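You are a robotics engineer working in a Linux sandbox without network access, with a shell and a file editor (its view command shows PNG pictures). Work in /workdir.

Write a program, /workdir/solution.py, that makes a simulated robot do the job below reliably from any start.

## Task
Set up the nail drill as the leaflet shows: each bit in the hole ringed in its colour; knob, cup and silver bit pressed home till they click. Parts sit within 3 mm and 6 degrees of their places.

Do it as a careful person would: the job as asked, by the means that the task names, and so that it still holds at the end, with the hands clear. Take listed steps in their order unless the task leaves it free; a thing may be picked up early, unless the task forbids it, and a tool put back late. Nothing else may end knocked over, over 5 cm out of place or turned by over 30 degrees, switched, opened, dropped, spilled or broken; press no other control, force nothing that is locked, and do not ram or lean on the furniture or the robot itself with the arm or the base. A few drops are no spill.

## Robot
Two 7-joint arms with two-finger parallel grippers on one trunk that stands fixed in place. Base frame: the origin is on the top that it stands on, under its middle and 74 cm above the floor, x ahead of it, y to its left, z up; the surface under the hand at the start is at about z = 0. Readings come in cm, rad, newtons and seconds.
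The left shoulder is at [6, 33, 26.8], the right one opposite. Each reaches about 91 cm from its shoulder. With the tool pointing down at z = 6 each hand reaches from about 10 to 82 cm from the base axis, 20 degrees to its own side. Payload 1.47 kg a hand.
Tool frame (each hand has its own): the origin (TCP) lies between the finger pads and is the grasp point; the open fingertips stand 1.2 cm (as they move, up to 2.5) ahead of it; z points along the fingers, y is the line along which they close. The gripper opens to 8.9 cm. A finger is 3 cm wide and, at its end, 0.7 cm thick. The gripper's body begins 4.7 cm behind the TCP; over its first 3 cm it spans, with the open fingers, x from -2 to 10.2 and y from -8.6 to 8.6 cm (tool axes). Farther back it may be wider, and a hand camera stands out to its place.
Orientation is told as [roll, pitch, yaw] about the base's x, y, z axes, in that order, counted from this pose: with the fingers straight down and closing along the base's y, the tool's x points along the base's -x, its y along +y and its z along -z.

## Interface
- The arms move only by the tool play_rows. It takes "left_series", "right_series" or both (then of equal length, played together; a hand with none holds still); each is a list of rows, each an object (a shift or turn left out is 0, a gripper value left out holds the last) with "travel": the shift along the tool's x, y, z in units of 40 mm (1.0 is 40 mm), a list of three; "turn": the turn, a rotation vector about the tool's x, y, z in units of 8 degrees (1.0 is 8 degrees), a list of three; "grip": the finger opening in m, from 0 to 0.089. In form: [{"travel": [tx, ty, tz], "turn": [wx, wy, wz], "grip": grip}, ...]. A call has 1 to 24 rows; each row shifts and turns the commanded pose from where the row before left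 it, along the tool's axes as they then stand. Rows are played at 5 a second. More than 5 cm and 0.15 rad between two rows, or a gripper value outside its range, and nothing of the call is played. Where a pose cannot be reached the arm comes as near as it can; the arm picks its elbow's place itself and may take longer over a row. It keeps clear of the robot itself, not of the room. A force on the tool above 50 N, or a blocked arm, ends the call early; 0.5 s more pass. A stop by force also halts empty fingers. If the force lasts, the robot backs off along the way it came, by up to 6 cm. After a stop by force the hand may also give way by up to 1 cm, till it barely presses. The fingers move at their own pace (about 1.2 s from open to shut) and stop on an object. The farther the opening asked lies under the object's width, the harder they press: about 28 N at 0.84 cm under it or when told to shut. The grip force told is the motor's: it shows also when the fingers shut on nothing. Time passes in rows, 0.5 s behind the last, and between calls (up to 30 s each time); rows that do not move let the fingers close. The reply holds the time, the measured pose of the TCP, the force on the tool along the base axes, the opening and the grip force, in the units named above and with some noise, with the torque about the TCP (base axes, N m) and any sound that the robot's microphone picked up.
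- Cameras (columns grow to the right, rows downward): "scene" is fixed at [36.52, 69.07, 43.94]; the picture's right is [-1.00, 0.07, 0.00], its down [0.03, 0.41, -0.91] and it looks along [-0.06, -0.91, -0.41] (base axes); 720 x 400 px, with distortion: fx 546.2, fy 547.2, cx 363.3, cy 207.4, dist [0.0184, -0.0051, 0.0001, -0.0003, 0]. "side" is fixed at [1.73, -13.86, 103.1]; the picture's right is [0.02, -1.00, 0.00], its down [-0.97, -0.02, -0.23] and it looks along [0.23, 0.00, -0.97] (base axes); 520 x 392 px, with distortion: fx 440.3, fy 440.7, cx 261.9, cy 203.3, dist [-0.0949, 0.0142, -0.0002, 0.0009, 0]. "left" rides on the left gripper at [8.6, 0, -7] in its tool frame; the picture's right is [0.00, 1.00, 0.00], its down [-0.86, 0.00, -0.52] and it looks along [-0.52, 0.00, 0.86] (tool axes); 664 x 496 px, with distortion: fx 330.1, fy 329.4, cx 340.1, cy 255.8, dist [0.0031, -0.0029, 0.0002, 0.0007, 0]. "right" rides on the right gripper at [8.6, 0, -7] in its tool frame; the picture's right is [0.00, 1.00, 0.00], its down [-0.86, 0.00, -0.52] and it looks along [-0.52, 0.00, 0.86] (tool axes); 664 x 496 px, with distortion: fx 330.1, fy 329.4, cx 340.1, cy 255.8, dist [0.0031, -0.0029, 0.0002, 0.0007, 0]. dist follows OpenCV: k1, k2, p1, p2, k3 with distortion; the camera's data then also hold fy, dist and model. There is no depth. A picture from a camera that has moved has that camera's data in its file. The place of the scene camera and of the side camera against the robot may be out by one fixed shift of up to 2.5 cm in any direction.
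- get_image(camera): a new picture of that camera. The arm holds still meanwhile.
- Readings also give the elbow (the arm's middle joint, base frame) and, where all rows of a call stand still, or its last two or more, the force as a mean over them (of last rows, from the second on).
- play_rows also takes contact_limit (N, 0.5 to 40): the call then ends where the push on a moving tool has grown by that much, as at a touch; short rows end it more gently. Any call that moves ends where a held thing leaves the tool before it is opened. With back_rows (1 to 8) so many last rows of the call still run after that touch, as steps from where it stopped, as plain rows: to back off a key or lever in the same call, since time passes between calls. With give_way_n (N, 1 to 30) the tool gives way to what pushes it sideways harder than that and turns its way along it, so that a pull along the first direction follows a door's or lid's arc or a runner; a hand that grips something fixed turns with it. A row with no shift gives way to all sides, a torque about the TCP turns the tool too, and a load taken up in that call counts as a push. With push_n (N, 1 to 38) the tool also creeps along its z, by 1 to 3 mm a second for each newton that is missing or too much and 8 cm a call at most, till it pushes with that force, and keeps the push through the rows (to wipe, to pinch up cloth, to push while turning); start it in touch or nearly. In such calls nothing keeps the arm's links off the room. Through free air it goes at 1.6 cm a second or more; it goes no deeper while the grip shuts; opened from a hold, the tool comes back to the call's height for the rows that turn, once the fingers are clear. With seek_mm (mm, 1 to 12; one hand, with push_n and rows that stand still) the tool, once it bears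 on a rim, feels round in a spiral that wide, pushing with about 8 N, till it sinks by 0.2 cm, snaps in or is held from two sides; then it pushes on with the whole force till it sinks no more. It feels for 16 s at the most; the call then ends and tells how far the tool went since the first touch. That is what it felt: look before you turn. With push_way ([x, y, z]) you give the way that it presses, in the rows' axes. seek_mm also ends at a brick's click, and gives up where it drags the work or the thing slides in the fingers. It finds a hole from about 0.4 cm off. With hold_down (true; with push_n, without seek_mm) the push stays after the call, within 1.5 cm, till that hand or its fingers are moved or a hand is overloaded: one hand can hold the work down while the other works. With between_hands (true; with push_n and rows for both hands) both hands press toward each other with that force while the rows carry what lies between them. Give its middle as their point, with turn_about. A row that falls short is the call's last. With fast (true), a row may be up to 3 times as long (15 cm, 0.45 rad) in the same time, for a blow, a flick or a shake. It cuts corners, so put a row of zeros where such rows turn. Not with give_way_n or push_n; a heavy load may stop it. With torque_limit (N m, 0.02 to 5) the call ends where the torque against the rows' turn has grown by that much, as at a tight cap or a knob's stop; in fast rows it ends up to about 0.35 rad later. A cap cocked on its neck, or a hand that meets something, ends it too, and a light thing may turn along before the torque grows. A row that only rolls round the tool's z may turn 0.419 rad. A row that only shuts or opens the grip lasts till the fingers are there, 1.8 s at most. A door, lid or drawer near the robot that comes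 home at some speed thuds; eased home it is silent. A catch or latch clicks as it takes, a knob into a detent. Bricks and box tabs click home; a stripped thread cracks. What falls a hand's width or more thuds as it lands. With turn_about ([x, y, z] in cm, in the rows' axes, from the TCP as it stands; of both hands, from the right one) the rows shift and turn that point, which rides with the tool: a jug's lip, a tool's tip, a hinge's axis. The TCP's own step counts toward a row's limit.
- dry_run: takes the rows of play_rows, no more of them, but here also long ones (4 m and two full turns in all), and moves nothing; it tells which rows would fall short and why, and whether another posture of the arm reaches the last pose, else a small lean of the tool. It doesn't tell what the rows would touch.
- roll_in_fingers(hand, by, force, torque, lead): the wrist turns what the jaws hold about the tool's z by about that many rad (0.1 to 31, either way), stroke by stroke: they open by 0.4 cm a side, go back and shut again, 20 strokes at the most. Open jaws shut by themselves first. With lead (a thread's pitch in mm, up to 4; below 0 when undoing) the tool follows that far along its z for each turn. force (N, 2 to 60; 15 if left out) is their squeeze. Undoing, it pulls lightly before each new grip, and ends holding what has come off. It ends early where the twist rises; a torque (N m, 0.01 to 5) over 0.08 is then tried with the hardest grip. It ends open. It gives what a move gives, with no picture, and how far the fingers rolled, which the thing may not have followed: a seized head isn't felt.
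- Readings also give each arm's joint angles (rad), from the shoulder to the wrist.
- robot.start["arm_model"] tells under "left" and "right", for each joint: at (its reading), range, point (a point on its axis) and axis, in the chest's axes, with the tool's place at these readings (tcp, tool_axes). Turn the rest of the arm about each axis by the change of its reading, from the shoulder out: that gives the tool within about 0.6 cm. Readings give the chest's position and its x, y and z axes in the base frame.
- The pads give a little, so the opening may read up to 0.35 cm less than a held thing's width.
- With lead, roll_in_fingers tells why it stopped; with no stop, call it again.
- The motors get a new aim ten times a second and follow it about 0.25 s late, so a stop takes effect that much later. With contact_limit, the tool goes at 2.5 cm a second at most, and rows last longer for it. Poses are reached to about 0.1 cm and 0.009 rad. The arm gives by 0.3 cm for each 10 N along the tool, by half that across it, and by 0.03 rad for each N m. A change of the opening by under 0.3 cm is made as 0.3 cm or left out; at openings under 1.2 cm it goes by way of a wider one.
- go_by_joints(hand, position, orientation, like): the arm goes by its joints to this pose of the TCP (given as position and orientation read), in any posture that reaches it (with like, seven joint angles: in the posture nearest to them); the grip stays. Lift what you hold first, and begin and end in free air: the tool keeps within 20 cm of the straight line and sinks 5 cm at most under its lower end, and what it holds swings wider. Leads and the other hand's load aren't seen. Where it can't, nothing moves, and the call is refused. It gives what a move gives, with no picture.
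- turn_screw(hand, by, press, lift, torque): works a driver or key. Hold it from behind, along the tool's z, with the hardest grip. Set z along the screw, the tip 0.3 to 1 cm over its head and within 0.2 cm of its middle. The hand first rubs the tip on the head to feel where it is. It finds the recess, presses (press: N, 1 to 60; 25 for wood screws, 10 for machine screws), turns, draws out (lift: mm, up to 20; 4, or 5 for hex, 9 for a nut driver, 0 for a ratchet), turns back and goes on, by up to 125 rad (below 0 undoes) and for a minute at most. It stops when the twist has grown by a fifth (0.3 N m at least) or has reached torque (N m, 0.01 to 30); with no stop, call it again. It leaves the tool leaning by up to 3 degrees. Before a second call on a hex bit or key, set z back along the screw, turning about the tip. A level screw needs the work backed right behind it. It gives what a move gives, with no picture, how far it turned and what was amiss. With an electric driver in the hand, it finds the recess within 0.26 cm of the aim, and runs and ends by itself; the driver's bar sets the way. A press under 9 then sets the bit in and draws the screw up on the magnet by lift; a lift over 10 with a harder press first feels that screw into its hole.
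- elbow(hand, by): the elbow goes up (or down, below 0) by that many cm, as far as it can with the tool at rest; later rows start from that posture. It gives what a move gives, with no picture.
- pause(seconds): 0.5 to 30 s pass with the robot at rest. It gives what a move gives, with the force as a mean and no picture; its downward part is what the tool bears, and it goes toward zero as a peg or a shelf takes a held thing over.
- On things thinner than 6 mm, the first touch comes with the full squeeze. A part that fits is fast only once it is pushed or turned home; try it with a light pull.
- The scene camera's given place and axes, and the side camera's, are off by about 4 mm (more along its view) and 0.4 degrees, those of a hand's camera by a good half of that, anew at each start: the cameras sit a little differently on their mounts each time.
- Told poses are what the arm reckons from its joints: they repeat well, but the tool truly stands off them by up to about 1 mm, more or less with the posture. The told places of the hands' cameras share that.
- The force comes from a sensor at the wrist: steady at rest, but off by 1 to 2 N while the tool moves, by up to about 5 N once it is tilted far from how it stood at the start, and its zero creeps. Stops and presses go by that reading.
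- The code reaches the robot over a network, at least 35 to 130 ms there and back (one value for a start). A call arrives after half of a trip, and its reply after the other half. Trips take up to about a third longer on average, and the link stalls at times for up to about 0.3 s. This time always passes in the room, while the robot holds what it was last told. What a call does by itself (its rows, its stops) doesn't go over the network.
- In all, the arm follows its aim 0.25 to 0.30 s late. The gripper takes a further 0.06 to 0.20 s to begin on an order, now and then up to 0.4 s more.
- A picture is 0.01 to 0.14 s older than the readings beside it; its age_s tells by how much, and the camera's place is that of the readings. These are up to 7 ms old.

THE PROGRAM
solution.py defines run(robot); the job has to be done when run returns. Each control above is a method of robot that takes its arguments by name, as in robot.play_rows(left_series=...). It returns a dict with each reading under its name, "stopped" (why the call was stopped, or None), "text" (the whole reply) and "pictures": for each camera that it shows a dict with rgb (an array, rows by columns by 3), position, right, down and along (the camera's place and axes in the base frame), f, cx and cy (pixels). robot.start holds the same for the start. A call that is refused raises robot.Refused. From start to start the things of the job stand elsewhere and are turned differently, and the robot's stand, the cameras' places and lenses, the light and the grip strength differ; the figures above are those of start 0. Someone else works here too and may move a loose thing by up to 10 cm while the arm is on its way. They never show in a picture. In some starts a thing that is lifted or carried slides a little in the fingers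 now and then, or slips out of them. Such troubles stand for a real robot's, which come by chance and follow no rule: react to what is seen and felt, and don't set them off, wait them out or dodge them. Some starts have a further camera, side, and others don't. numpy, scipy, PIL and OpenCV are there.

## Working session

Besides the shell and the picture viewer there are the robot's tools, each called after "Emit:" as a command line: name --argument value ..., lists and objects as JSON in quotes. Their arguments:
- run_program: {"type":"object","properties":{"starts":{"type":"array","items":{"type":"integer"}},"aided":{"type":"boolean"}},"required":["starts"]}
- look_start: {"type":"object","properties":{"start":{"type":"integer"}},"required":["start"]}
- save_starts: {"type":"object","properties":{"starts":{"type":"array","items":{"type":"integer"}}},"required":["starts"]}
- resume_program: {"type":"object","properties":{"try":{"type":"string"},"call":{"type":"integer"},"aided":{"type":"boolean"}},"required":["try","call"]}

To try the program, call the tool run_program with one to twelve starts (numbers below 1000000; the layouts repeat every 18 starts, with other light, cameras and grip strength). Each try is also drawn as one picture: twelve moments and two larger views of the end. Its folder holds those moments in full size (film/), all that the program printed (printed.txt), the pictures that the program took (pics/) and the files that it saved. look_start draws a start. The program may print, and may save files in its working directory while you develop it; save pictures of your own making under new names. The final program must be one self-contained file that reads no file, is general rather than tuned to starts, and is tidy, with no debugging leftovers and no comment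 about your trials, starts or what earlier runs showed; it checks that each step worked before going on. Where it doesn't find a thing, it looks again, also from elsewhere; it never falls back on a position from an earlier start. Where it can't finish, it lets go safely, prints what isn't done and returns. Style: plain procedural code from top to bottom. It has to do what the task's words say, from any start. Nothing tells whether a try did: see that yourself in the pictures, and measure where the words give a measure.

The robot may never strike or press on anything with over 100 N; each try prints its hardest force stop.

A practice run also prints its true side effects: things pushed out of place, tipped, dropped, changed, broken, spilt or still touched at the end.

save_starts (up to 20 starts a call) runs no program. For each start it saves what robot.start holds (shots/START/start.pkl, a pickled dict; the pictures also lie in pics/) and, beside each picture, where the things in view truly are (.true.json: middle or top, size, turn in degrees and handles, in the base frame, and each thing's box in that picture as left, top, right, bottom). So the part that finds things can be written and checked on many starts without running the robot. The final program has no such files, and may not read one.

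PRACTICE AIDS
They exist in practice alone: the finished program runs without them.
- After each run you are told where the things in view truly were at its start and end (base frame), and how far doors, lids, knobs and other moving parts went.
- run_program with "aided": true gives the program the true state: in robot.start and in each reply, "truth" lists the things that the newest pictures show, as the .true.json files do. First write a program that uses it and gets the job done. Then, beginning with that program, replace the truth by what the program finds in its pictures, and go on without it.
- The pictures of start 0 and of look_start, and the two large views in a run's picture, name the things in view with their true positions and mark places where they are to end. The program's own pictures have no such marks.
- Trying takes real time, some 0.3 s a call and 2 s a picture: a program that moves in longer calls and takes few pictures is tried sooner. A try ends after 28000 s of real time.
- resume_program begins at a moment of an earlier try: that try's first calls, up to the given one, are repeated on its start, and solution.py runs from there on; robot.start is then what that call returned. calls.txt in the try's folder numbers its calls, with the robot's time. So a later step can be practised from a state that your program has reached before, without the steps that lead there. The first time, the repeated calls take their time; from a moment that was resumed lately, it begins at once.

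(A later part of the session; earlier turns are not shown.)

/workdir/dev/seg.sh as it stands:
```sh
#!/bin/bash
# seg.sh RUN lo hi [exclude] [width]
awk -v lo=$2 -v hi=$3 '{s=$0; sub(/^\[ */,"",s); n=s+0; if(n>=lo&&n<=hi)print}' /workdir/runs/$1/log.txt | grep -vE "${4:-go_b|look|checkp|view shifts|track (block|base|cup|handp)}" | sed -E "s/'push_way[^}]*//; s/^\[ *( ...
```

View /workdir/v/a.png

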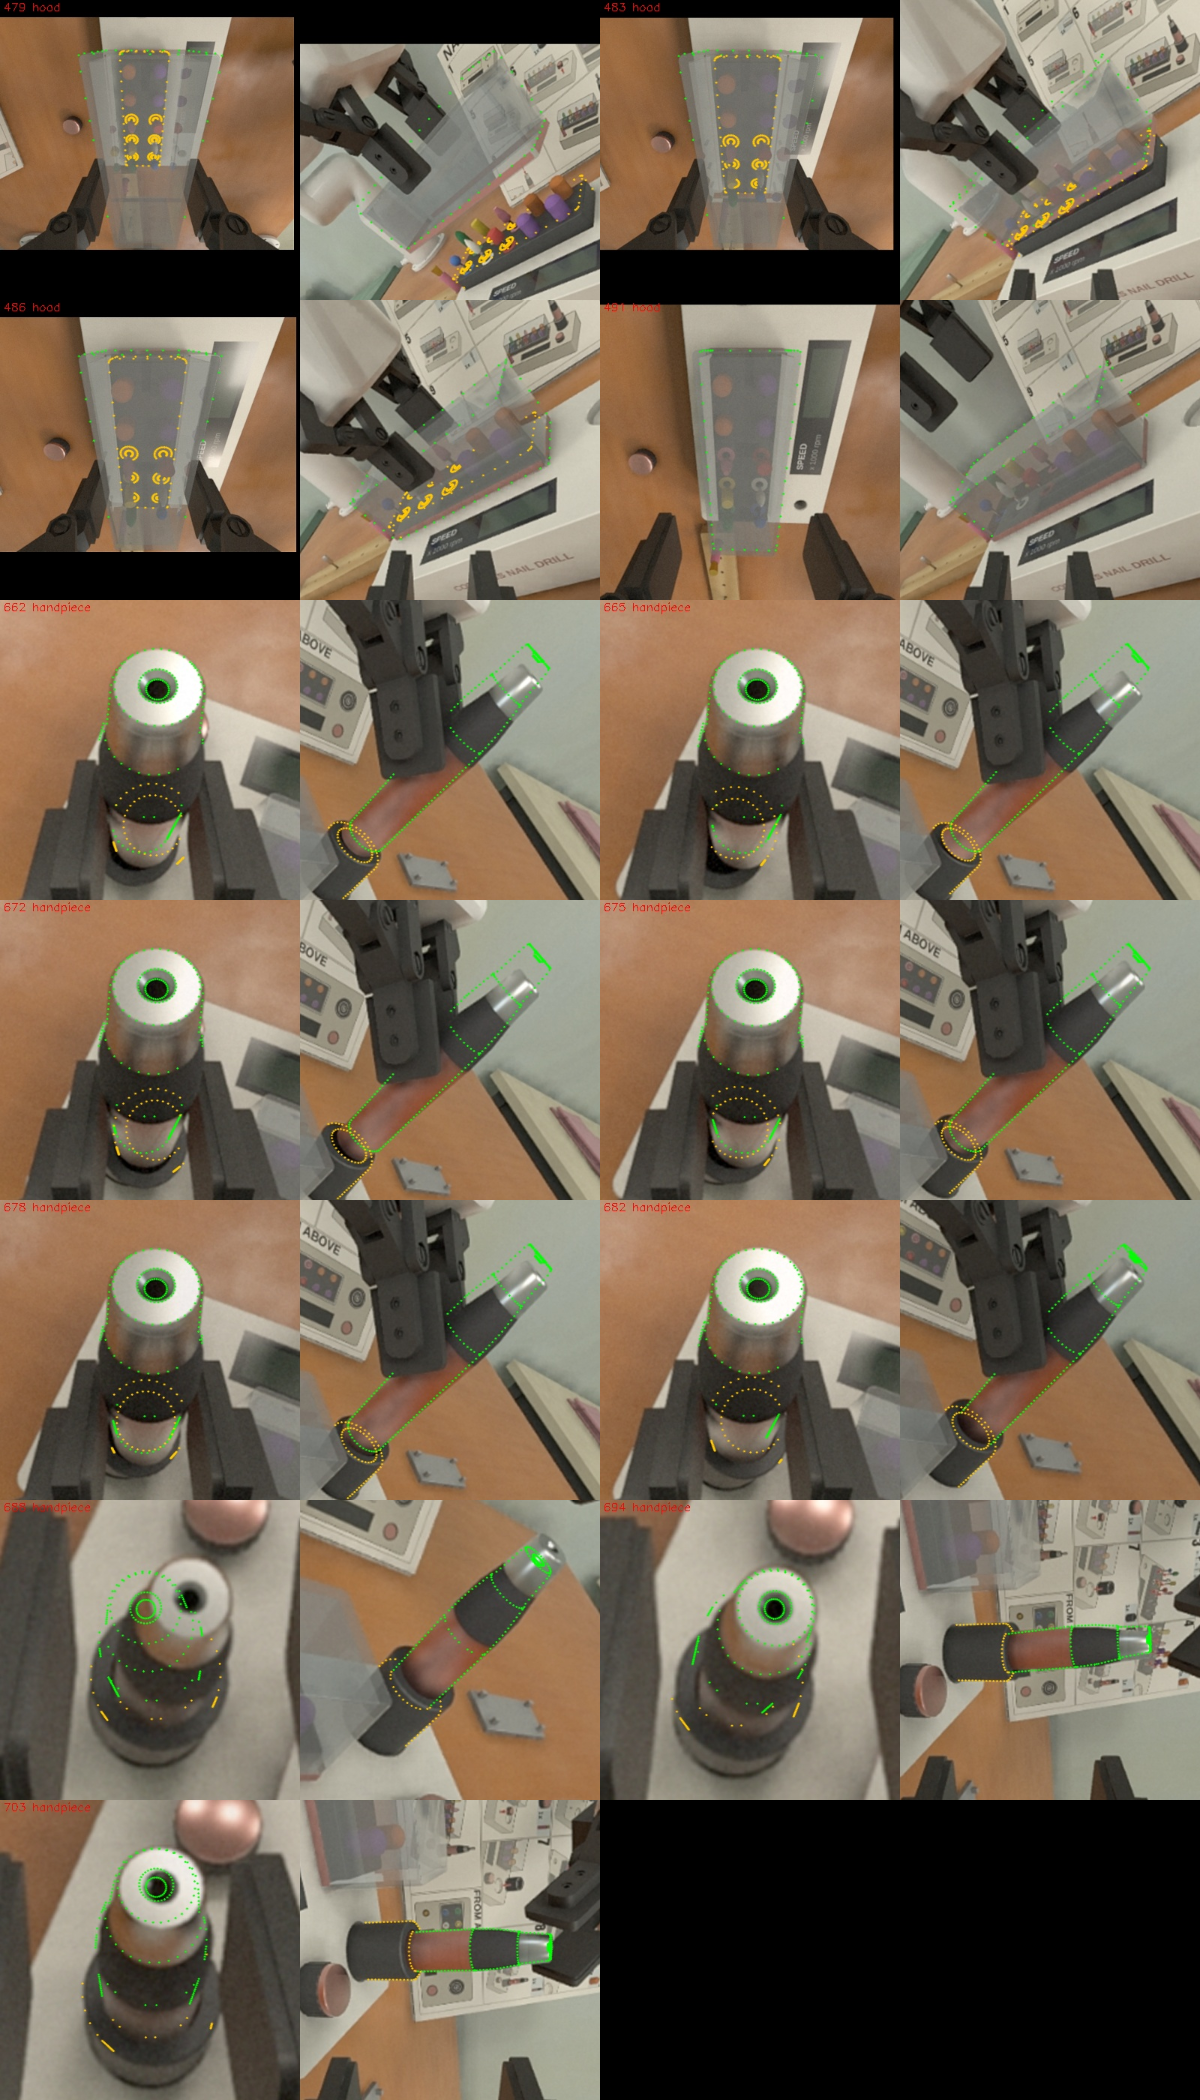

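```bash
cd /workdir && for s in 100 101 103 104 105; do echo == $s; grep -E "track cup|inserted to|sought|vs seat|PLACED" runs/030_start$s/log.txt | awk '/PLACED cup/{f=1;next} /PLACED handpiece/{print;f=0} f' | sed -E 's/^\[ *([0-9]+)[^]]*\] */\1 /' | cut -c1-110; done; grep -n "def place_at" -A22 dev/p*.py; grep -n "def found_at" -A16 dev/p*.py
```

```text
== 100
496 track cup [  0.72   0.86 233.89] try 0 first 0.72 moved [ 0.03 -0.01 -0.04] [0. 0. 0.]
496 track cup [  0.71   0.84 129.2 ] try 0 first 0.71 moved [-0.   -0.01  0.  ] [ 0.02 -0.01 -0.01]
496 part vs seat 0.68 [-0.11 -0.17  8.66] z[-0.    0.01  1.  ] yaw67.3
500 track cup [  0.62   0.75 159.74] try 0 first 0.62 moved [ 0.03  0.   -0.02] [0. 0. 0.]
500 track cup [ 0.78  0.93 81.26] try 0 first 0.78 moved [-0.02 -0.    0.  ] [ 0.   -0.07 -0.02]
500 part vs seat 0.64 [-0.02  0.01  4.82] z[-0.  0.  1.] yaw67.4
502 inserted to 0.1 short 0.06 of 4 [ 0.03 -0.02  0.1 ] z[-0.   -0.01  1.  ] yaw67.4
504 track cup [ 0.78  0.95 69.96] try 0 first 0.78 moved [-0.01  0.04  0.03] [0. 0. 0.]
504 track cup [ 0.76  0.94 57.99] try 0 first 0.76 moved [0.   0.01 0.  ] [-0.03 -0.   -0.02]
504 part vs seat 0.64 [0.07 0.06 0.1 ] z[-0.   -0.01  1.  ] yaw67.4
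509 track cup [  0.73   0.88 155.35] try 0 first 0.73 moved [ 0.02 -0.01  0.02] [0. 0. 0.]
509 track cup [ 0.74  0.89 68.18] try 1 first 0.7 moved [-0.01 -0.01  0.01] [ 0.02 -0.05 -0.04]
509 PLACED handpiece 0.74 [0.   0.01 0.03] z[-0. -0.  1.] yaw67.4
== 101
469 track cup [  0.78   0.93 270.27] try 0 first 0.78 moved [-0.01 -0.04 -0.05] [0. 0. 0.]
469 track cup [  0.81   0.94 167.29] try 0 first 0.81 moved [-0.03 -0.01  0.01] [ 0.02 -0.09 -0.  ]
469 part vs seat 0.66 [ 0.05 -0.01  8.51] z[-0.01 -0.    1.  ] yaw112.6
473 track cup [  0.79   0.93 134.94] try 0 first 0.79 moved [-0.05  0.07 -0.03] [0. 0. 0.]
473 track cup [  0.82   0.96 128.3 ] try 0 first 0.82 moved [-0.   -0.01  0.01] [ 0.02 -0.01  0.01]
473 part vs seat 0.66 [ 0.08 -0.16  4.81] z[0. 0. 1.] yaw112.6
475 inserted to 0.03 short 0.0 of 4 [0.01 0.05 0.03] z[-0.   -0.01  1.  ] yaw112.8
477 track cup [  0.77   0.93 115.35] try 0 first 0.77 moved [-0.03 -0.03 -0.  ] [0. 0. 0.]
477 track cup [ 0.82  0.97 79.16] try 0 first 0.82 moved [ 0.01 -0.01  0.01] [0.03 0.04 0.01]
477 part vs seat 0.69 [0.04 0.24 0.03] z[ 0.01 -0.02  1.  ] yaw112.8
482 track cup [  0.69   0.82 206.73] try 0 first 0.69 moved [0.12 0.02 0.01] [0. 0. 0.]
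482 track cup [  0.78   0.93 104.9 ] try 0 first 0.78 moved [0.01 0.01 0.01] [-0.02  0.03  0.  ]
482 PLACED handpiece 0.7 [-0.02  0.09 -0.02] z[-0.01 -0.01  1.  ] yaw112.8
== 103
520 track cup [  0.7    0.83 522.85] try 0 first 0.7 moved [ 0.14 -0.08 -0.11] [0. 0. 0.]
520 track cup [  0.8    0.94 169.95] try 0 first 0.8 moved [-0.05 -0.08 -0.01] [ 0.22 -0.15 -0.03]
520 part vs seat 0.65 [-0.21  0.05  8.49] z[0.   0.01 1.  ] yaw67.3
524 track cup [  0.69   0.82 364.28] try 0 first 0.69 moved [ 0.03  0.1  -0.06] [ 0.  0. -0.]
524 track cup [  0.82   0.97 112.12] try 0 first 0.82 moved [-0.05 -0.08 -0.01] [ 0.23 -0.15 -0.03]
524 part vs seat 0.67 [-0.04  0.05  4.7 ] z[0. 0. 1.] yaw67.6
526 inserted to 0.05 short 0.0 of 4 [ 0.07 -0.05  0.05] z[-0. -0.  1.] yaw67.5
528 track cup [  0.71   0.85 286.78] try 0 first 0.71 moved [0.04 0.16 0.01] [0. 0. 0.]
528 track cup [ 0.66  0.79 88.88] try 0 first 0.66 moved [-0.04 -0.07 -0.  ] [ 0.2  -0.12 -0.04]
528 part vs seat 0.69 [0.08 0.01 0.03] z[-0.01 -0.01  1.  ] yaw67.5
533 track cup [  0.77   0.91 262.37] try 0 first 0.77 moved [ 0.05  0.15 -0.07] [ 0.  0. -0.]
533 track cup [  0.72   0.85 101.66] try 0 first 0.72 moved [ 0.02 -0.13 -0.03] [ 0.38  0.05 -0.01]
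533 PLACED handpiece 0.7 [0.04 0.02 0.09] z[0. 0. 1.] yaw67.5
== 104
525 track cup [  0.8    0.95 308.5 ] try 0 first 0.8 moved [-0.04 -0.08  0.24] [0. 0. 0.]
525 track cup [  0.82   0.96 219.73] try 0 first 0.82 moved [-0.01 -0.   -0.  ] [ 0.03 -0.06 -0.03]
525 part vs seat 0.67 [0.01 0.04 7.94] z[-0.   -0.01  1.  ] yaw-67.5
529 track cup [  0.74   0.9  208.64] try 0 first 0.74 moved [-0.01  0.02 -0.  ] [0. 0. 0.]
529 track cup [  0.78   0.94 136.96] try 0 first 0.78 moved [ 0.01 -0.01  0.01] [ 0.04  0.01 -0.02]
529 part vs seat 0.68 [0.03 0.01 4.81] z[0. 0. 1.] yaw-67.5
531 inserted to 0.0 short 0.0 of 4 [0.02 0.05 0.  ] z[-0. -0.  1.] yaw-67.6
533 track cup [  0.76   0.95 146.85] try 4 first 0.7 moved [-0.03  0.05  0.14] [0. 0. 0.]
533 track cup [ 0.74  0.89 93.39] try 0 first 0.74 moved [-0.02 -0.01  0.02] [ 0.01 -0.04 -0.01]
533 part vs seat 0.65 [ 0.09 -0.04 -0.15] z[-0.01  0.    1.  ] yaw-67.6
538 track cup [  0.74   0.91 227.86] try 0 first 0.74 moved [0.01 0.   0.02] [0. 0. 0.]
538 track cup [  0.78   0.95 107.91] try 0 first 0.78 moved [-0.02 -0.    0.03] [-0.   -0.03 -0.01]
538 PLACED handpiece 0.74 [ 0.02  0.04 -0.14] z[ 0.01 -0.02  1.  ] yaw-67.6
== 105
503 track cup [  0.79   0.94 297.  ] try 0 first 0.79 moved [ 0.06 -0.06 -0.06] [0. 0. 0.]
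503 track cup [  0.85   0.99 169.32] try 0 first 0.85 moved [-0.02 -0.04 -0.01] [ 0.12 -0.08 -0.02]
503 part vs seat 0.61 [-0.02 -0.01  8.49] z[ 0. -0.  1.] yaw135.3
507 track cup [  0.77   0.92 131.74] try 0 first 0.77 moved [-0.12  0.05 -0.02] [ 0.  0. -0.]
507 track cup [  0.83   0.98 114.74] try 0 first 0.83 moved [ 0.   -0.01  0.  ] [ 0.02  0.   -0.  ]
507 part vs seat 0.56 [ 0.06 -0.07  4.78] z[0.01 0.01 1.  ] yaw135.3
508 inserted to 0.02 short 0.0 of 4 [0.04 0.05 0.02] z[ 0. -0.  1.] yaw135.1
510 track cup [ 0.62  0.75 89.3 ] try 0 first 0.62 moved [-0.02  0.04 -0.03] [ 0.  0. -0.]
510 track cup [ 0.74  0.87 91.89] try 0 first 0.74 moved [ 0.07 -0.07 -0.01] [0.21 0.21 0.04]
510 part vs seat 0.58 [-0.01  0.14  0.  ] z[ 0.01 -0.01  1.  ] yaw135.1
515 track cup [  0.65   0.78 190.21] try 0 first 0.65 moved [ 0.03  0.02 -0.01] [0. 0. 0.]
515 track cup [ 0.82  0.98 71.74] try 4 first 0.71 moved [0.01 0.12 0.13] [ 0.11 -0.2  -0.23]
515 PLACED handpiece 0.72 [-0.06  0.03 -0.04] z[0.01 0.01 1.  ] yaw135.1
dev/p7_survey.py:60:def place_at(name, pose):
dev/p7_survey.py-61-    """Notes where a thing stands; what sits in or on it goes along."""
dev/p7_survey.py-62-    if name in W["at"]:
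dev/p7_survey.py-63-        for part, holder in W["in"].items():
dev/p7_survey.py-64-            if holder == name and part in W["at"]:
dev/p7_survey.py-65-                place_at(part, pose @ inv(W["at"][name]) @ W["at"][part])
dev/p7_survey.py-66-    W["at"][name] = pose
dev/p7_survey.py-67-
dev/p7_survey.py-68-
dev/p7_survey.py-69-def found_at(name, pose, holder=None):
dev/p7_survey.py-70-    """Notes where a thing was seen, and what bears it."""
dev/p7_survey.py-71-    place_at(name, spun_like(name, pose, W["at"].get(name, pose)))
dev/p7_survey.py-72-    W["in"].pop(name, None)
dev/p7_survey.py-73-    if holder:
dev/p7_survey.py-74-        W["in"][name] = holder
dev/p7_survey.py-75-    if name == "handpiece" and is_on_rest(pose):
dev/p7_survey.py-76-        W["at"]["rest"] = rest_under(pose)
dev/p7_survey.py-77-
dev/p7_survey.py-78-
dev/p7_survey.py-79-def identify(names, fresh):
dev/p7_survey.py-80-    """Looks for the things that are not yet known in the newest pictures."""
dev/p7_survey.py-81-    for name in names:
dev/p7_survey.py-82-        pose = None if name in W["at"] else search(W["views"], name, fresh)
dev/p7_survey.py:69:def found_at(name, pose, holder=None):
dev/p7_survey.py-70-    """Notes where a thing was seen, and what bears it."""
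dev/p7_survey.py-71-    place_at(name, spun_like(name, pose, W["at"].get(name, pose)))
dev/p7_survey.py-72-    W["in"].pop(name, None)
dev/p7_survey.py-73-    if holder:
dev/p7_survey.py-74-        W["in"][name] = holder
dev/p7_survey.py-75-    if name == "handpiece" and is_on_rest(pose):
dev/p7_survey.py-76-        W["at"]["rest"] = rest_under(pose)
dev/p7_survey.py-77-
dev/p7_survey.py-78-
dev/p7_survey.py-79-def identify(names, fresh):
dev/p7_survey.py-80-    """Looks for the things that are not yet known in the newest pictures."""
dev/p7_survey.py-81-    for name in names:
dev/p7_survey.py-82-        pose = None if name in W["at"] else search(W["views"], name, fresh)
dev/p7_survey.py-83-        if pose is not None:
dev/p7_survey.py-84-            log("found", name, round(max(one[0] for one in W["found"]), 2), pp(pose))  #DEV
dev/p7_survey.py-85-            found_at(name, pose)
```

```bash
cd /workdir && cat dev/p5_fit.py dev/p4_cam.py
```

```text
# ---------------------------------------------------------------- measuring by edges

SIDES = np.array([X, Y, Z, (X + Y) / 2 ** 0.5, (X - Y) / 2 ** 0.5])


def blocked(points, eye, slabs, grow=0.0):
    """Which slabs stand between each point and the eye."""
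    slabs = np.array(slabs, np.float32).reshape(-1, 16)
    planes = (SIDES @ slabs[:, :12].reshape(-1, 3, 4)).astype(np.float32)
    corner = (slabs[:, 12] + slabs[:, 13] - 2 * slabs[:, 15]) / 2 ** 0.5 + slabs[:, 15]
    half = np.c_[slabs[:, 12:15], corner, corner] + np.float32(grow)
    points = np.asarray(points, np.float32)
    enter, leave = np.zeros((len(points), len(slabs)), np.float32), np.ones((len(points), len(slabs)), np.float32)
    for i in range(len(SIDES)):
        here = points @ planes[:, i, :3].T + planes[:, i, 3]
        rate = 1 / (eye.astype(np.float32) @ planes[:, i, :3].T + planes[:, i, 3] - here + np.float32(1e-6))
        middle, span = -here * rate, half[:, i] * np.abs(rate)
        enter, leave = np.maximum(enter, middle - span), np.minimum(leave, middle + span)
    return enter < leave


def slabs_of(name, pose):
    return [slab(pose @ place, size, rounding) for place, size, rounding in model(name)["bulk"]]


def sample(image, pixels):
    """An image's values at pixels; zero outside it."""
    flat = pixels.reshape(-1, 2).astype(np.float32)
    grid = np.concatenate([flat, np.zeros((-len(flat) % 256 + 256, 2), np.float32)]).reshape(-1, 256, 2)
    values = cv2.remap(image, grid, None, cv2.INTER_LINEAR)
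    return values.reshape(grid.size // 2, -1)[:len(flat)].reshape(pixels.shape[:-1] + image.shape[2:])


def self_hidden(name, points, owners, eye):
    """Which points on the pieces of a thing its other pieces hide; all in the thing's own frame."""
    own = blocked(points, eye, model(name)["slabs"], -0.02)
    own[np.arange(len(points)), owners] = False
    return own.any(1)


def hidden(view, points, others):
    eye = view["camera"][:3, 3]
    return blocked(points + 0.1 * unit(eye - points), eye, list(others) + view["other hand"], 0.03).any(1)


def contours(view, name, pose, others=()):
    """Points on the edges of a thing that a view shows, and their steps along the edge."""
    shape = model(name)
    eye = apply(inv(pose), view["camera"][:3, 3])
    one, two = (np.sum((eye - shape["edge"]) * shape[side], 1) > 0 for side in ("one", "two"))
    shown = np.flatnonzero((one != two) | (one & shape["sharp"]))
    shown = shown[~self_hidden(name, shape["edge"][shown], shape["edge owner"][shown], eye)]
    points = apply(pose, shape["edge"][shown])
    shown = shown[~hidden(view, points, others) & (sample(view["free"], project(view, points)) > 0.99)]
    return shape["edge"][shown], shape["along"][shown]


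def edge_offsets(view, points, steps, span):
    """How far off its point the nearest clear edge runs, across the expected one; in pixels."""
    pixels = project(view, points)
    along = project(view, points + steps / 2) - project(view, points - steps / 2)
    length = np.linalg.norm(along, axis=1) + 1e-9
    along /= length[:, None]
    across = along[:, ::-1] * (1, -1)
    offsets = np.arange(-span - 1.5, span + 1.6, 0.5)
    line = pixels[:, None] + offsets[:, None] * across[:, None]
    values = sum(sample(view["smooth"], line + k * np.clip(length / 3, 0.7, 3)[:, None, None] * along[:, None])
                 for k in (-1, 0, 1)) / 3
    slope = np.linalg.norm(values[:, 2:] - values[:, :-2], axis=2)
    offsets = offsets[1:-1]
    peak = (slope[:, 1:-1] >= slope[:, 2:]) & (slope[:, 1:-1] > slope[:, :-2])
    liking = peak * np.minimum(slope[:, 1:-1], 9) ** 0.7 * np.exp(-0.5 * (offsets[1:-1] / (0.8 * span)) ** 2)
    best, row = liking.argmax(1) + 1, np.arange(len(points))
    before, top, after = slope[row, best - 1], slope[row, best], slope[row, best + 1]
    offset = offsets[best] + 0.25 * np.clip((before - after) / np.minimum(before - 2 * top + after, -1e-6), -1, 1)
    clear = np.clip((top - 1.0) / 4, 0, 1) * peak.any(1)
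    return pixels, across, offset, clear, np.minimum(length, 8)


def align(sights, slack, axes, others=(), spans=(5, 3, 2, 2)):
    """The one motion that lays the edges of things on those in the pictures.

    Each sight is a view, a name and a pose; slack tells how far they may shift along and turn about the axes.
    Also gives the share of the edges that the pictures bear out, and their length in pixels.
    """
    slack, change, motion = np.array(slack, float), np.zeros(6), np.eye(4)
    nudges = [axes @ frame(*np.split(1e-3 * one, 2)) @ inv(axes) for one in np.eye(6)]
    for span in spans:
        rows, misses, weights, borne, total = [np.zeros((0, 6))], [], [], 0, 0
        for view, name, pose in sights:
            pose = motion @ pose
            local, steps = contours(view, name, pose, others)
            if len(local):
                points = apply(pose, local)
                pixels, across, offset, clear, length = edge_offsets(view, points, steps @ pose[:3, :3].T, span)
                rows.append(np.column_stack([np.sum((project(view, apply(nudge, points)) - pixels) * across, 1) * 1e3
                                             for nudge in nudges]) * slack)
                misses += list(offset)
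                weights += list(clear * length / 2)
                borne += np.sum(length * clear * (np.abs(offset) < 1.3))
                total += length.sum()
        rows, misses, step = np.vstack(rows), np.array(misses), np.zeros(6)
        for scale in (span / 2, span / 3, span / 4):
            weight = np.array(weights) / (1 + ((misses - rows @ step) / scale) ** 2)
            step = np.linalg.solve(rows.T @ (rows * weight[:, None]) + np.eye(6), rows.T @ (weight * misses) - change)
        change += step
        motion = axes @ frame(*np.split(change * slack, 2)) @ inv(axes)
    return motion, borne / max(total, 1), total


def fit(views, name, pose, slack, axes=None, **options):
    """A thing's pose bettered by its edges; the slack counts about its middle and along the base's axes."""
    axes = frame(apply(pose, model(name)["middle"])) if axes is None else axes
    motion, borne, total = align([(view, name, pose) for view in views], slack, axes, **options)
    return motion @ pose, borne, total


# ---------------------------------------------------------------- pictures

def told_camera(picture):
    axes = np.column_stack([picture["right"], picture["down"], picture["along"]])
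    return frame(picture["position"], Rotation.from_matrix(axes).as_matrix())


def finger_mask(view, grow):
    """The pixels that the fingers of the camera's own hand cover."""
    mask = np.zeros(view["rgb"].shape[:2], np.uint8)
    shape = model("finger")
    knuckle = [(x, y, z) for x in (-1.5, 1.5) for y, z in ((-4.1, 0.3), (-4.1, 1.7), (-7, 0.2), (-7, 4.4), (-5.6, 3.2))]
    for pose in finger_poses(view["width"]):
        for points in [shape["edge"][shape["edge owner"] == i] for i in range(3)] + [knuckle]:
            pixels = project(view, apply(view["tool"] @ pose, points))
            cv2.fillConvexPoly(mask, cv2.convexHull(np.round(pixels * 8).astype(np.int32)), 1, shift=3)
    mask[440:] = 1
    return cv2.dilate(mask, np.ones((2 * grow + 1, 2 * grow + 1), np.uint8)) > 0


def prepare(view):
    """Adds a smoothed picture of even brightness, and the pixels that are free of the fingers."""
    smooth = cv2.GaussianBlur(view["rgb"].astype(np.float32), (0, 0), 0.7)
    view["smooth"] = smooth * np.float32(150 / np.percentile(smooth[::4, ::4].max(2), 65))
    free = ~finger_mask(view, 3)
    free[:4], free[-4:], free[:, :4], free[:, -4:] = False, False, False, False
    view["free"] = free.astype(np.float32)
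    return view


def look(hand):
    """A new picture of a hand's camera, with all that is needed to measure in it."""
    picture = W["robot"].get_image(camera=hand)["pictures"][hand]
    tool = told_camera(picture) @ inv(W["told mount"][hand])
    other = other_hand(hand)
    return prepare({"hand": hand, "rgb": np.asarray(picture["rgb"]), "tool": tool, "camera": tool @ W["mount"][hand],
                    "focal": np.array([picture["f"], picture.get("fy", picture["f"])]),
                    "centre": np.array([picture["cx"], picture["cy"]]), "dist": picture.get("dist", np.zeros(5)),
                    "width": W["width"][hand], "q": dict(W["q"]),
                    "other hand": hand_slabs(W["tool"][other], W["width"][other])})


def project(view, points):
    """Pixels of points given in the base frame."""
    local = (points - view["camera"][:3, 3]) @ view["camera"][:3, :3]
    x, y = (np.clip(local[..., i] / np.maximum(local[..., 2], 0.01), -3, 3) for i in range(2))
    k1, k2, p1, p2 = view["dist"][:4]
    r2 = np.minimum(x * x + y * y, 2.5)
    gain = 1 + k1 * r2 + k2 * r2 * r2 + 2 * p1 * y + 2 * p2 * x
    return np.stack([x * gain + p2 * r2, y * gain + p1 * r2], -1) * view["focal"] + view["centre"]


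def on_level(view, pixels, height):
    """Where the rays of pixels meet a level plane."""
    flat = (pixels - view["centre"]) / view["focal"]
    rays = np.concatenate([flat, np.ones(flat.shape[:-1] + (1,))], -1) @ view["camera"][:3, :3].T
    eye = view["camera"][:3, 3]
    return eye + rays * ((height - eye[2]) / np.minimum(rays[..., 2], -0.05))[..., None]


def viewpoints(hand, eye, target, count=12):
    """Tool poses that put the camera at the eye, looking at the target, with the picture turned every way."""
    camera = axis_frame(eye, np.subtract(target, eye))
    mount = frame(turn=-0.17 * X) @ inv(W["mount"][hand])
    return np.array([camera @ frame(turn=Z * 2 * np.pi * i / count) @ mount for i in range(count)])


def stand_at(hand, tools, extra=0.0, reserved=()):
    """Brings the tool to the handiest of several poses in free air; tells whether one was in reach."""
    slabs = obstacles() + list(reserved)
    wrists = apply(tools, [-25 * Z])[:, 0]
    fits = (np.minimum(*hand_gaps(tools, W["width"][hand], slabs)) > 3) & (gaps(wrists, slabs) > 5)
    fits &= np.linalg.norm(wrists - W["arm"][hand]["point"][0], axis=1) < 70
    extra = np.where(fits, extra, np.inf)
    waiting = np.argsort(extra)[:fits.sum()]
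    cost, q, toil = np.full(len(tools), np.inf), np.zeros((len(tools), 7)), np.zeros(len(tools))
    for failures in range(10):
        while len(waiting) and extra[waiting[0]] + 0.7 + failures < np.min(cost + failures * toil):
            these, waiting = waiting[:60], waiting[60:]
            cost[these], q[these] = postures(hand, tools[these, None], slabs)
            cramped = np.clip(5 - arm_room(hand, q[these], slabs), 0, 5)
            cost[these] += extra[these] + cramped
            toil[these] = 0.4 * cramped + 0.6 * np.linalg.norm((q[these] - W["q"][hand])[:, :6], axis=1)
        best = np.argmin(cost + failures * toil)
        if not np.isfinite(cost[best]):
            break
        try:
            travel(hand, q[best])
            return True
        except Trouble as trouble:
            log("stand_at", trouble)  #DEV
            cost[np.linalg.norm(q[:, :4] - q[best, :4], axis=1) < 0.5] = np.inf
    return False


def begin(robot):
    W.update(robot=robot, tool={}, q={}, width={}, clicks=0, faults=[], mistaken=[], held={}, at={}, walls=[], dice=np.random.default_rng(0))
    W.update({"table colour": {}, "in": {}, "views": [], "last seen": {}, "park": {}, "ends known": False})
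    W.update({postures: {hand: [] for hand in HANDS} for postures in ("been", "refused", "failed")})
    W.update(unseen=np.ones(GROUND.shape[:2]), table=np.zeros(GROUND.shape[:2], bool))
    read_arms(robot.start)
    note(robot.start)
    W["told mount"] = {hand: inv(W["tool"][hand]) @ told_camera(robot.start["pictures"][hand]) for hand in HANDS}
    W["mount"] = dict(W["told mount"])
```

```bash
cd /workdir && dev/seg.sh 030_start102 596 659 "go_b|look |checkp|play" 170; grep -iE "mount|calib" runs/030_start102/log.txt | cut -c1-200 | head; python3 - <<'E'
import cv2,glob,numpy as np
fs=[f for f in sorted(glob.glob('/workdir/runs/030_start102/k*.jpg')) if 596<=int(f[-8:-4])<=659]
ims=[cv2.resize(cv2.imread(f),None,fx=.75,fy=.75) for f in fs]
if len(ims)%2: ims.append(0*ims[0])
cv2.imwrite('/workdir/v/a.png',np.vstack([np.hstack(ims[i:i+2]) for i in range(0,len(ims),2)]))
E
```

```text
602 watch cost 3.7 of 2.1
604 track base [  0.68   0.83 718.37] try 2 first 0.64 moved [-0.07 -0.16  0.14] [ 0.    0.   -0.24]
604 track base [  0.74   0.89 493.7 ] try 0 first 0.74 moved [-0.06  0.    0.02] [-0.21  0.3  -0.13]
604 view shifts [ 0.03  0.01 -0.14] [-0.08 -0.07  0.09]
604 track cup [  0.65   0.78 787.49] try 0 first 0.65 moved [-0.1   0.04 -0.08] [ 0.19 -2.41  0.  ]
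604 track cup [  0.43   0.52 735.22] try 3 first 0.29 moved [-0.22 -0.01 -0.15] [  0.   -11.35  -0.  ]
604 track cup [  0.38   0.48 737.02] try 0 first 0.38 moved [-0.33  0.03 -0.37] [-1.04  2.56  0.  ]
604 track cup [  0.34   0.42 772.02] try 0 first 0.34 moved [-0.21 -0.02 -0.14] [-0.17 -3.47  0.  ]
604 track cup [  0.26   0.33 720.13] try 4 first 0.22 moved [-0.29  0.05 -0.2 ] [ 0.   -7.33  0.  ]
604 track cup [  0.29   0.37 567.82] try 1 first 0.25 moved [-0.11 -0.   -0.07] [-0.    0.15  0.  ]
604 track cup [  0.24   0.32 675.17] try 0 first 0.24 moved [-0.06  0.01  0.08] [-0.13  1.65 -0.  ]
604 track cup [  0.41   0.52 653.16] try 2 first 0.36 moved [ 0.16 -0.02  0.21] [ 0.   -0.95 -0.  ]
604 track cup [  0.61   0.76 624.5 ] try 0 first 0.61 moved [-0.03  0.01  0.09] [-0.19  0.32 -0.  ]
604 track cup [  0.42   0.52 500.56] try 4 first 0.36 moved [-0.19 -0.02 -0.24] [ 0.    7.12 -0.  ]
604 track cup [  0.36   0.45 586.7 ] try 5 first 0.28 moved [ 0.21  0.02 -0.02] [-0.   13.39 -0.  ]
604 track cup [  0.29   0.37 653.44] try 1 first 0.27 moved [0.28 0.01 0.12] [ 0.    3.06 -0.  ]
604 track cup [  0.32   0.42 649.7 ] try 3 first 0.29 moved [ 0.62 -0.01  0.03] [-0.    5.56  0.  ]
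604 track cup [  0.27   0.35 532.49] try 4 first 0.21 moved [-0.19 -0.04 -0.04] [-0.    6.23  0.  ]
604 track cup [  0.28   0.35 787.68] try 1 first 0.26 moved [ 0.2  -0.   -0.05] [0.   0.31 0.  ]
604 track cup [  0.32   0.38 808.01] try 2 first 0.29 moved [-0.43 -0.02 -0.19] [ 0.   -7.16  0.  ]
604 tumbled 0.65 0.61 -1.0
604 mouth [1.5]
604 part vs seat 0.65 [-0.05  0.24  5.27] z[ 0.02 -0.04  1.  ] yaw112.6
608 track base [  0.55   0.71 642.4 ] try 3 first 0.52 moved [-0.14  0.02  0.04] [ 0.    0.   -0.05]
608 track base [  0.7    0.88 418.11] try 0 first 0.7 moved [-0.05 -0.    0.07] [-0.12  0.31 -0.14]
608 view shifts [ 0.03  0.01 -0.05] [-0.06 -0.12  0.04]
608 track cup [  0.68   0.82 778.73] try 3 first 0.56 moved [ 0.09 -0.01  0.  ] [-0.04 -0.06  0.  ]
608 mouth [1.52 1.67]
608 part vs seat 0.68 [0.1  0.06 1.57] z[-0. -0.  1.] yaw112.8
609 inserted to 0.71 short 0.0 of 0.8 [0.09 0.04 0.71] z[-0.01 -0.    1.  ] yaw112.7
610 sought to 0.43 [-0.07 -0.07  0.43] z[-0.01  0.01  1.  ] yaw113.2 ", 'the right tool went since the first touch: [-0.18, -0.08, -0.25]']
612 track base [  0.64   0.82 579.64] try 0 first 0.64 moved [-0.1 -0.2  0.1] [ 0.    0.   -0.96]
612 track base [  0.77   0.95 357.11] try 1 first 0.71 moved [-0.12 -0.02  0.06] [-0.12  0.43 -0.27]
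612 view shifts [ 0.01  0.   -0.05] [-0.06 -0.09  0.03]
612 track cup [  0.72   0.88 592.74] try 0 first 0.72 moved [-0.04  0.01  0.02] [-0.05  3.78 -0.  ]
612 mouth [1.39 1.8 ]
612 part vs seat 0.72 [0.08 0.04 0.42] z[-0.04  0.07  1.  ] yaw114.2
613 pressed 22 to 0.18 ['heard: snap']
618 track base [  0.61   0.76 657.4 ] try 0 first 0.61 moved [ 0.13 -0.04  0.1 ] [0.   0.   0.03]
618 track base [  0.71   0.87 433.05] try 0 first 0.71 moved [-0.06  0.02  0.02] [-0.18  0.26 -0.19]
618 view shifts [ 0.03  0.02 -0.07] [-0.09 -0.04  0.08]
618 track cup [  0.7    0.87 554.06] try 0 first 0.7 moved [0.17 0.06 0.13] [-0.78  2.65 -0.  ]
618 PLACED cup 0.7 [-0.09  0.1   0.13] z[-0.03  0.04  1.  ] yaw113.7
618 mouth [1.87 1.77]
618 plan handpiece left 0.6 4.0 [-1.84  0.    5.41] z[0.71 0.   0.71] yaw180.0
624 recheck handpiece 0.64 [78.94  8.06  1.8 ] z[ 1.   -0.04  0.  ] yaw87.4 -> [78.81  8.09  1.82] z[ 1.   -0.04  0.  ] yaw87.4
626 pick landing [-0.01 -0.07 -0.01]
628 aside handpiece 1.8 [31.96 -7.41  3.18] z[-0.   -0.71 -0.71] yaw-89.9
638 TROUBLE the handpiece has to be taken anew
638 plan handpiece left 1.0 4.0 [-1.93  0.    6.85] z[ 0.85  0.   -0.53] yaw0.0
643 recheck handpiece 0.49 [32.17 -2.03  1.36] z[-0. -1. -0.] yaw101.6 -> [32.02 -2.51  1.5 ] z[-0. -1. -0.] yaw101.6
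645 pick landing [-0.   -0.01 -0.  ]
653 watch cost 0.9 of 0.5
655 track cup [  0.57   0.71 315.59] try 0 first 0.57 moved [ 0.22  0.11 -0.23] [0. 0. 0.]
655 track cup [  0.79   0.93 187.71] try 0 first 0.79 moved [0.09 0.15 0.02] [-0.36  0.24 -0.04]
655 view shifts [-0.18  0.36  0.02] [ 0.17 -0.31 -0.06]
655 track handpiece [   0.54    0.7  1181.78] try 0 first 0.54 moved [ 0.02 -0.02 -0.18] [0.4  0.08 0.  ]
655 track handpiece [  0.22   0.32 980.04] try 6 first 0.19 moved [-0.02  0.01  0.03] [-0.   -3.44  0.  ]
655 track handpiece [  0.2    0.31 884.81] try 3 first 0.16 moved [ 0.25 -0.1  -0.4 ] [-0.    4.59 -0.  ]
655 track handpiece [  0.2    0.4  476.14] try 0 first 0.2 moved [0.06 0.02 0.11] [0.49 0.82 0.  ]
655 track handpiece [  0.2    0.37 688.2 ] try 3 first 0.15 moved [-0.38  0.04  0.91] [0.   5.83 0.  ]
655 track handpiece [  0.17   0.31 892.33] try 3 first 0.14 moved [-0.31  0.05  0.41] [-0.    4.49  0.  ]
655 track handpiece [   0.11    0.21 1083.21] try 0 first 0.11 moved [-0.13 -0.06 -0.15] [-2.09 -0.54 -0.  ]
655 track handpiece [   0.13    0.31 1074.79] try 4 first 0.12 moved [ 0.14 -0.02 -0.1 ] [-0.   -3.82  0.  ]
655 track handpiece [  0.17   0.34 832.13] try 0 first 0.17 moved [-0.04 -0.12  0.15] [ 1.23 -0.95  0.  ]
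655 track handpiece [  0.15   0.31 505.57] try 4 first 0.11 moved [ 0.65  0.03 -0.08] [0.   9.75 0.  ]
655 track handpiece [  0.2    0.36 640.82] try 4 first 0.13 moved [-0.19 -0.05 -0.37] [ -0.   -11.89  -0.  ]
655 track handpiece [  0.25   0.43 649.4 ] try 2 first 0.23 moved [-0.    0.02 -0.21] [-0.  -5.4 -0. ]
655 track handpiece [  0.21   0.39 768.98] try 3 first 0.17 moved [-0.06  0.08 -0.43] [-0.    1.99 -0.  ]
655 track handpiece [  0.18   0.34 952.19] try 6 first 0.15 moved [ 0.42  0.04 -0.31] [0.   6.35 0.  ]
655 track handpiece [   0.12    0.23 1176.19] try 2 first 0.11 moved [ 0.24 -0.07 -0.22] [-0.   -0.72  0.  ]
655 track handpiece [   0.15    0.24 1323.84] try 0 first 0.15 moved [-0.01 -0.09  0.05] [ 0.64 -1.34  0.  ]
655 tumbled 0.54 0.25 -0.29
655 part vs seat 0.54 [-0.73 -0.2   8.56] z[-0.    0.01  1.  ] yaw-179.9
659 track cup [  0.57   0.69 141.44] try 2 first 0.46 moved [-0.5   0.37 -0.2 ] [ 0.  0. -0.]
659 track cup [  0.63   0.75 136.01] try 0 first 0.63 moved [-0.03  0.01  0.  ] [-0.04 -0.07 -0.02]
659 view shifts [ 0.   -0.01  0.  ] [-0.04 -0.   -0.05]
659 track handpiece [   0.39    0.52 1177.29] try 11 first 0.34 moved [ 0.18 -0.01  0.19] [-0.08 -2.95  0.02]
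659 track handpiece [   0.34    0.45 1191.66] try 0 first 0.34 moved [ 0.21  0.02 -0.17] [ 0.33 -1.52 -0.  ]
659 part vs seat 0.39 [ 0.02 -0.27  5.16] z[ 0.05 -0.    1.  ] yaw-180.0
[   7    6.3     9 cpu   1] calib left 0.65 [-0.27  0.14  0.33]
[  14   13.0    19 cpu   1] calib right 0.78 [-0.13  0.15 -0.16]
```

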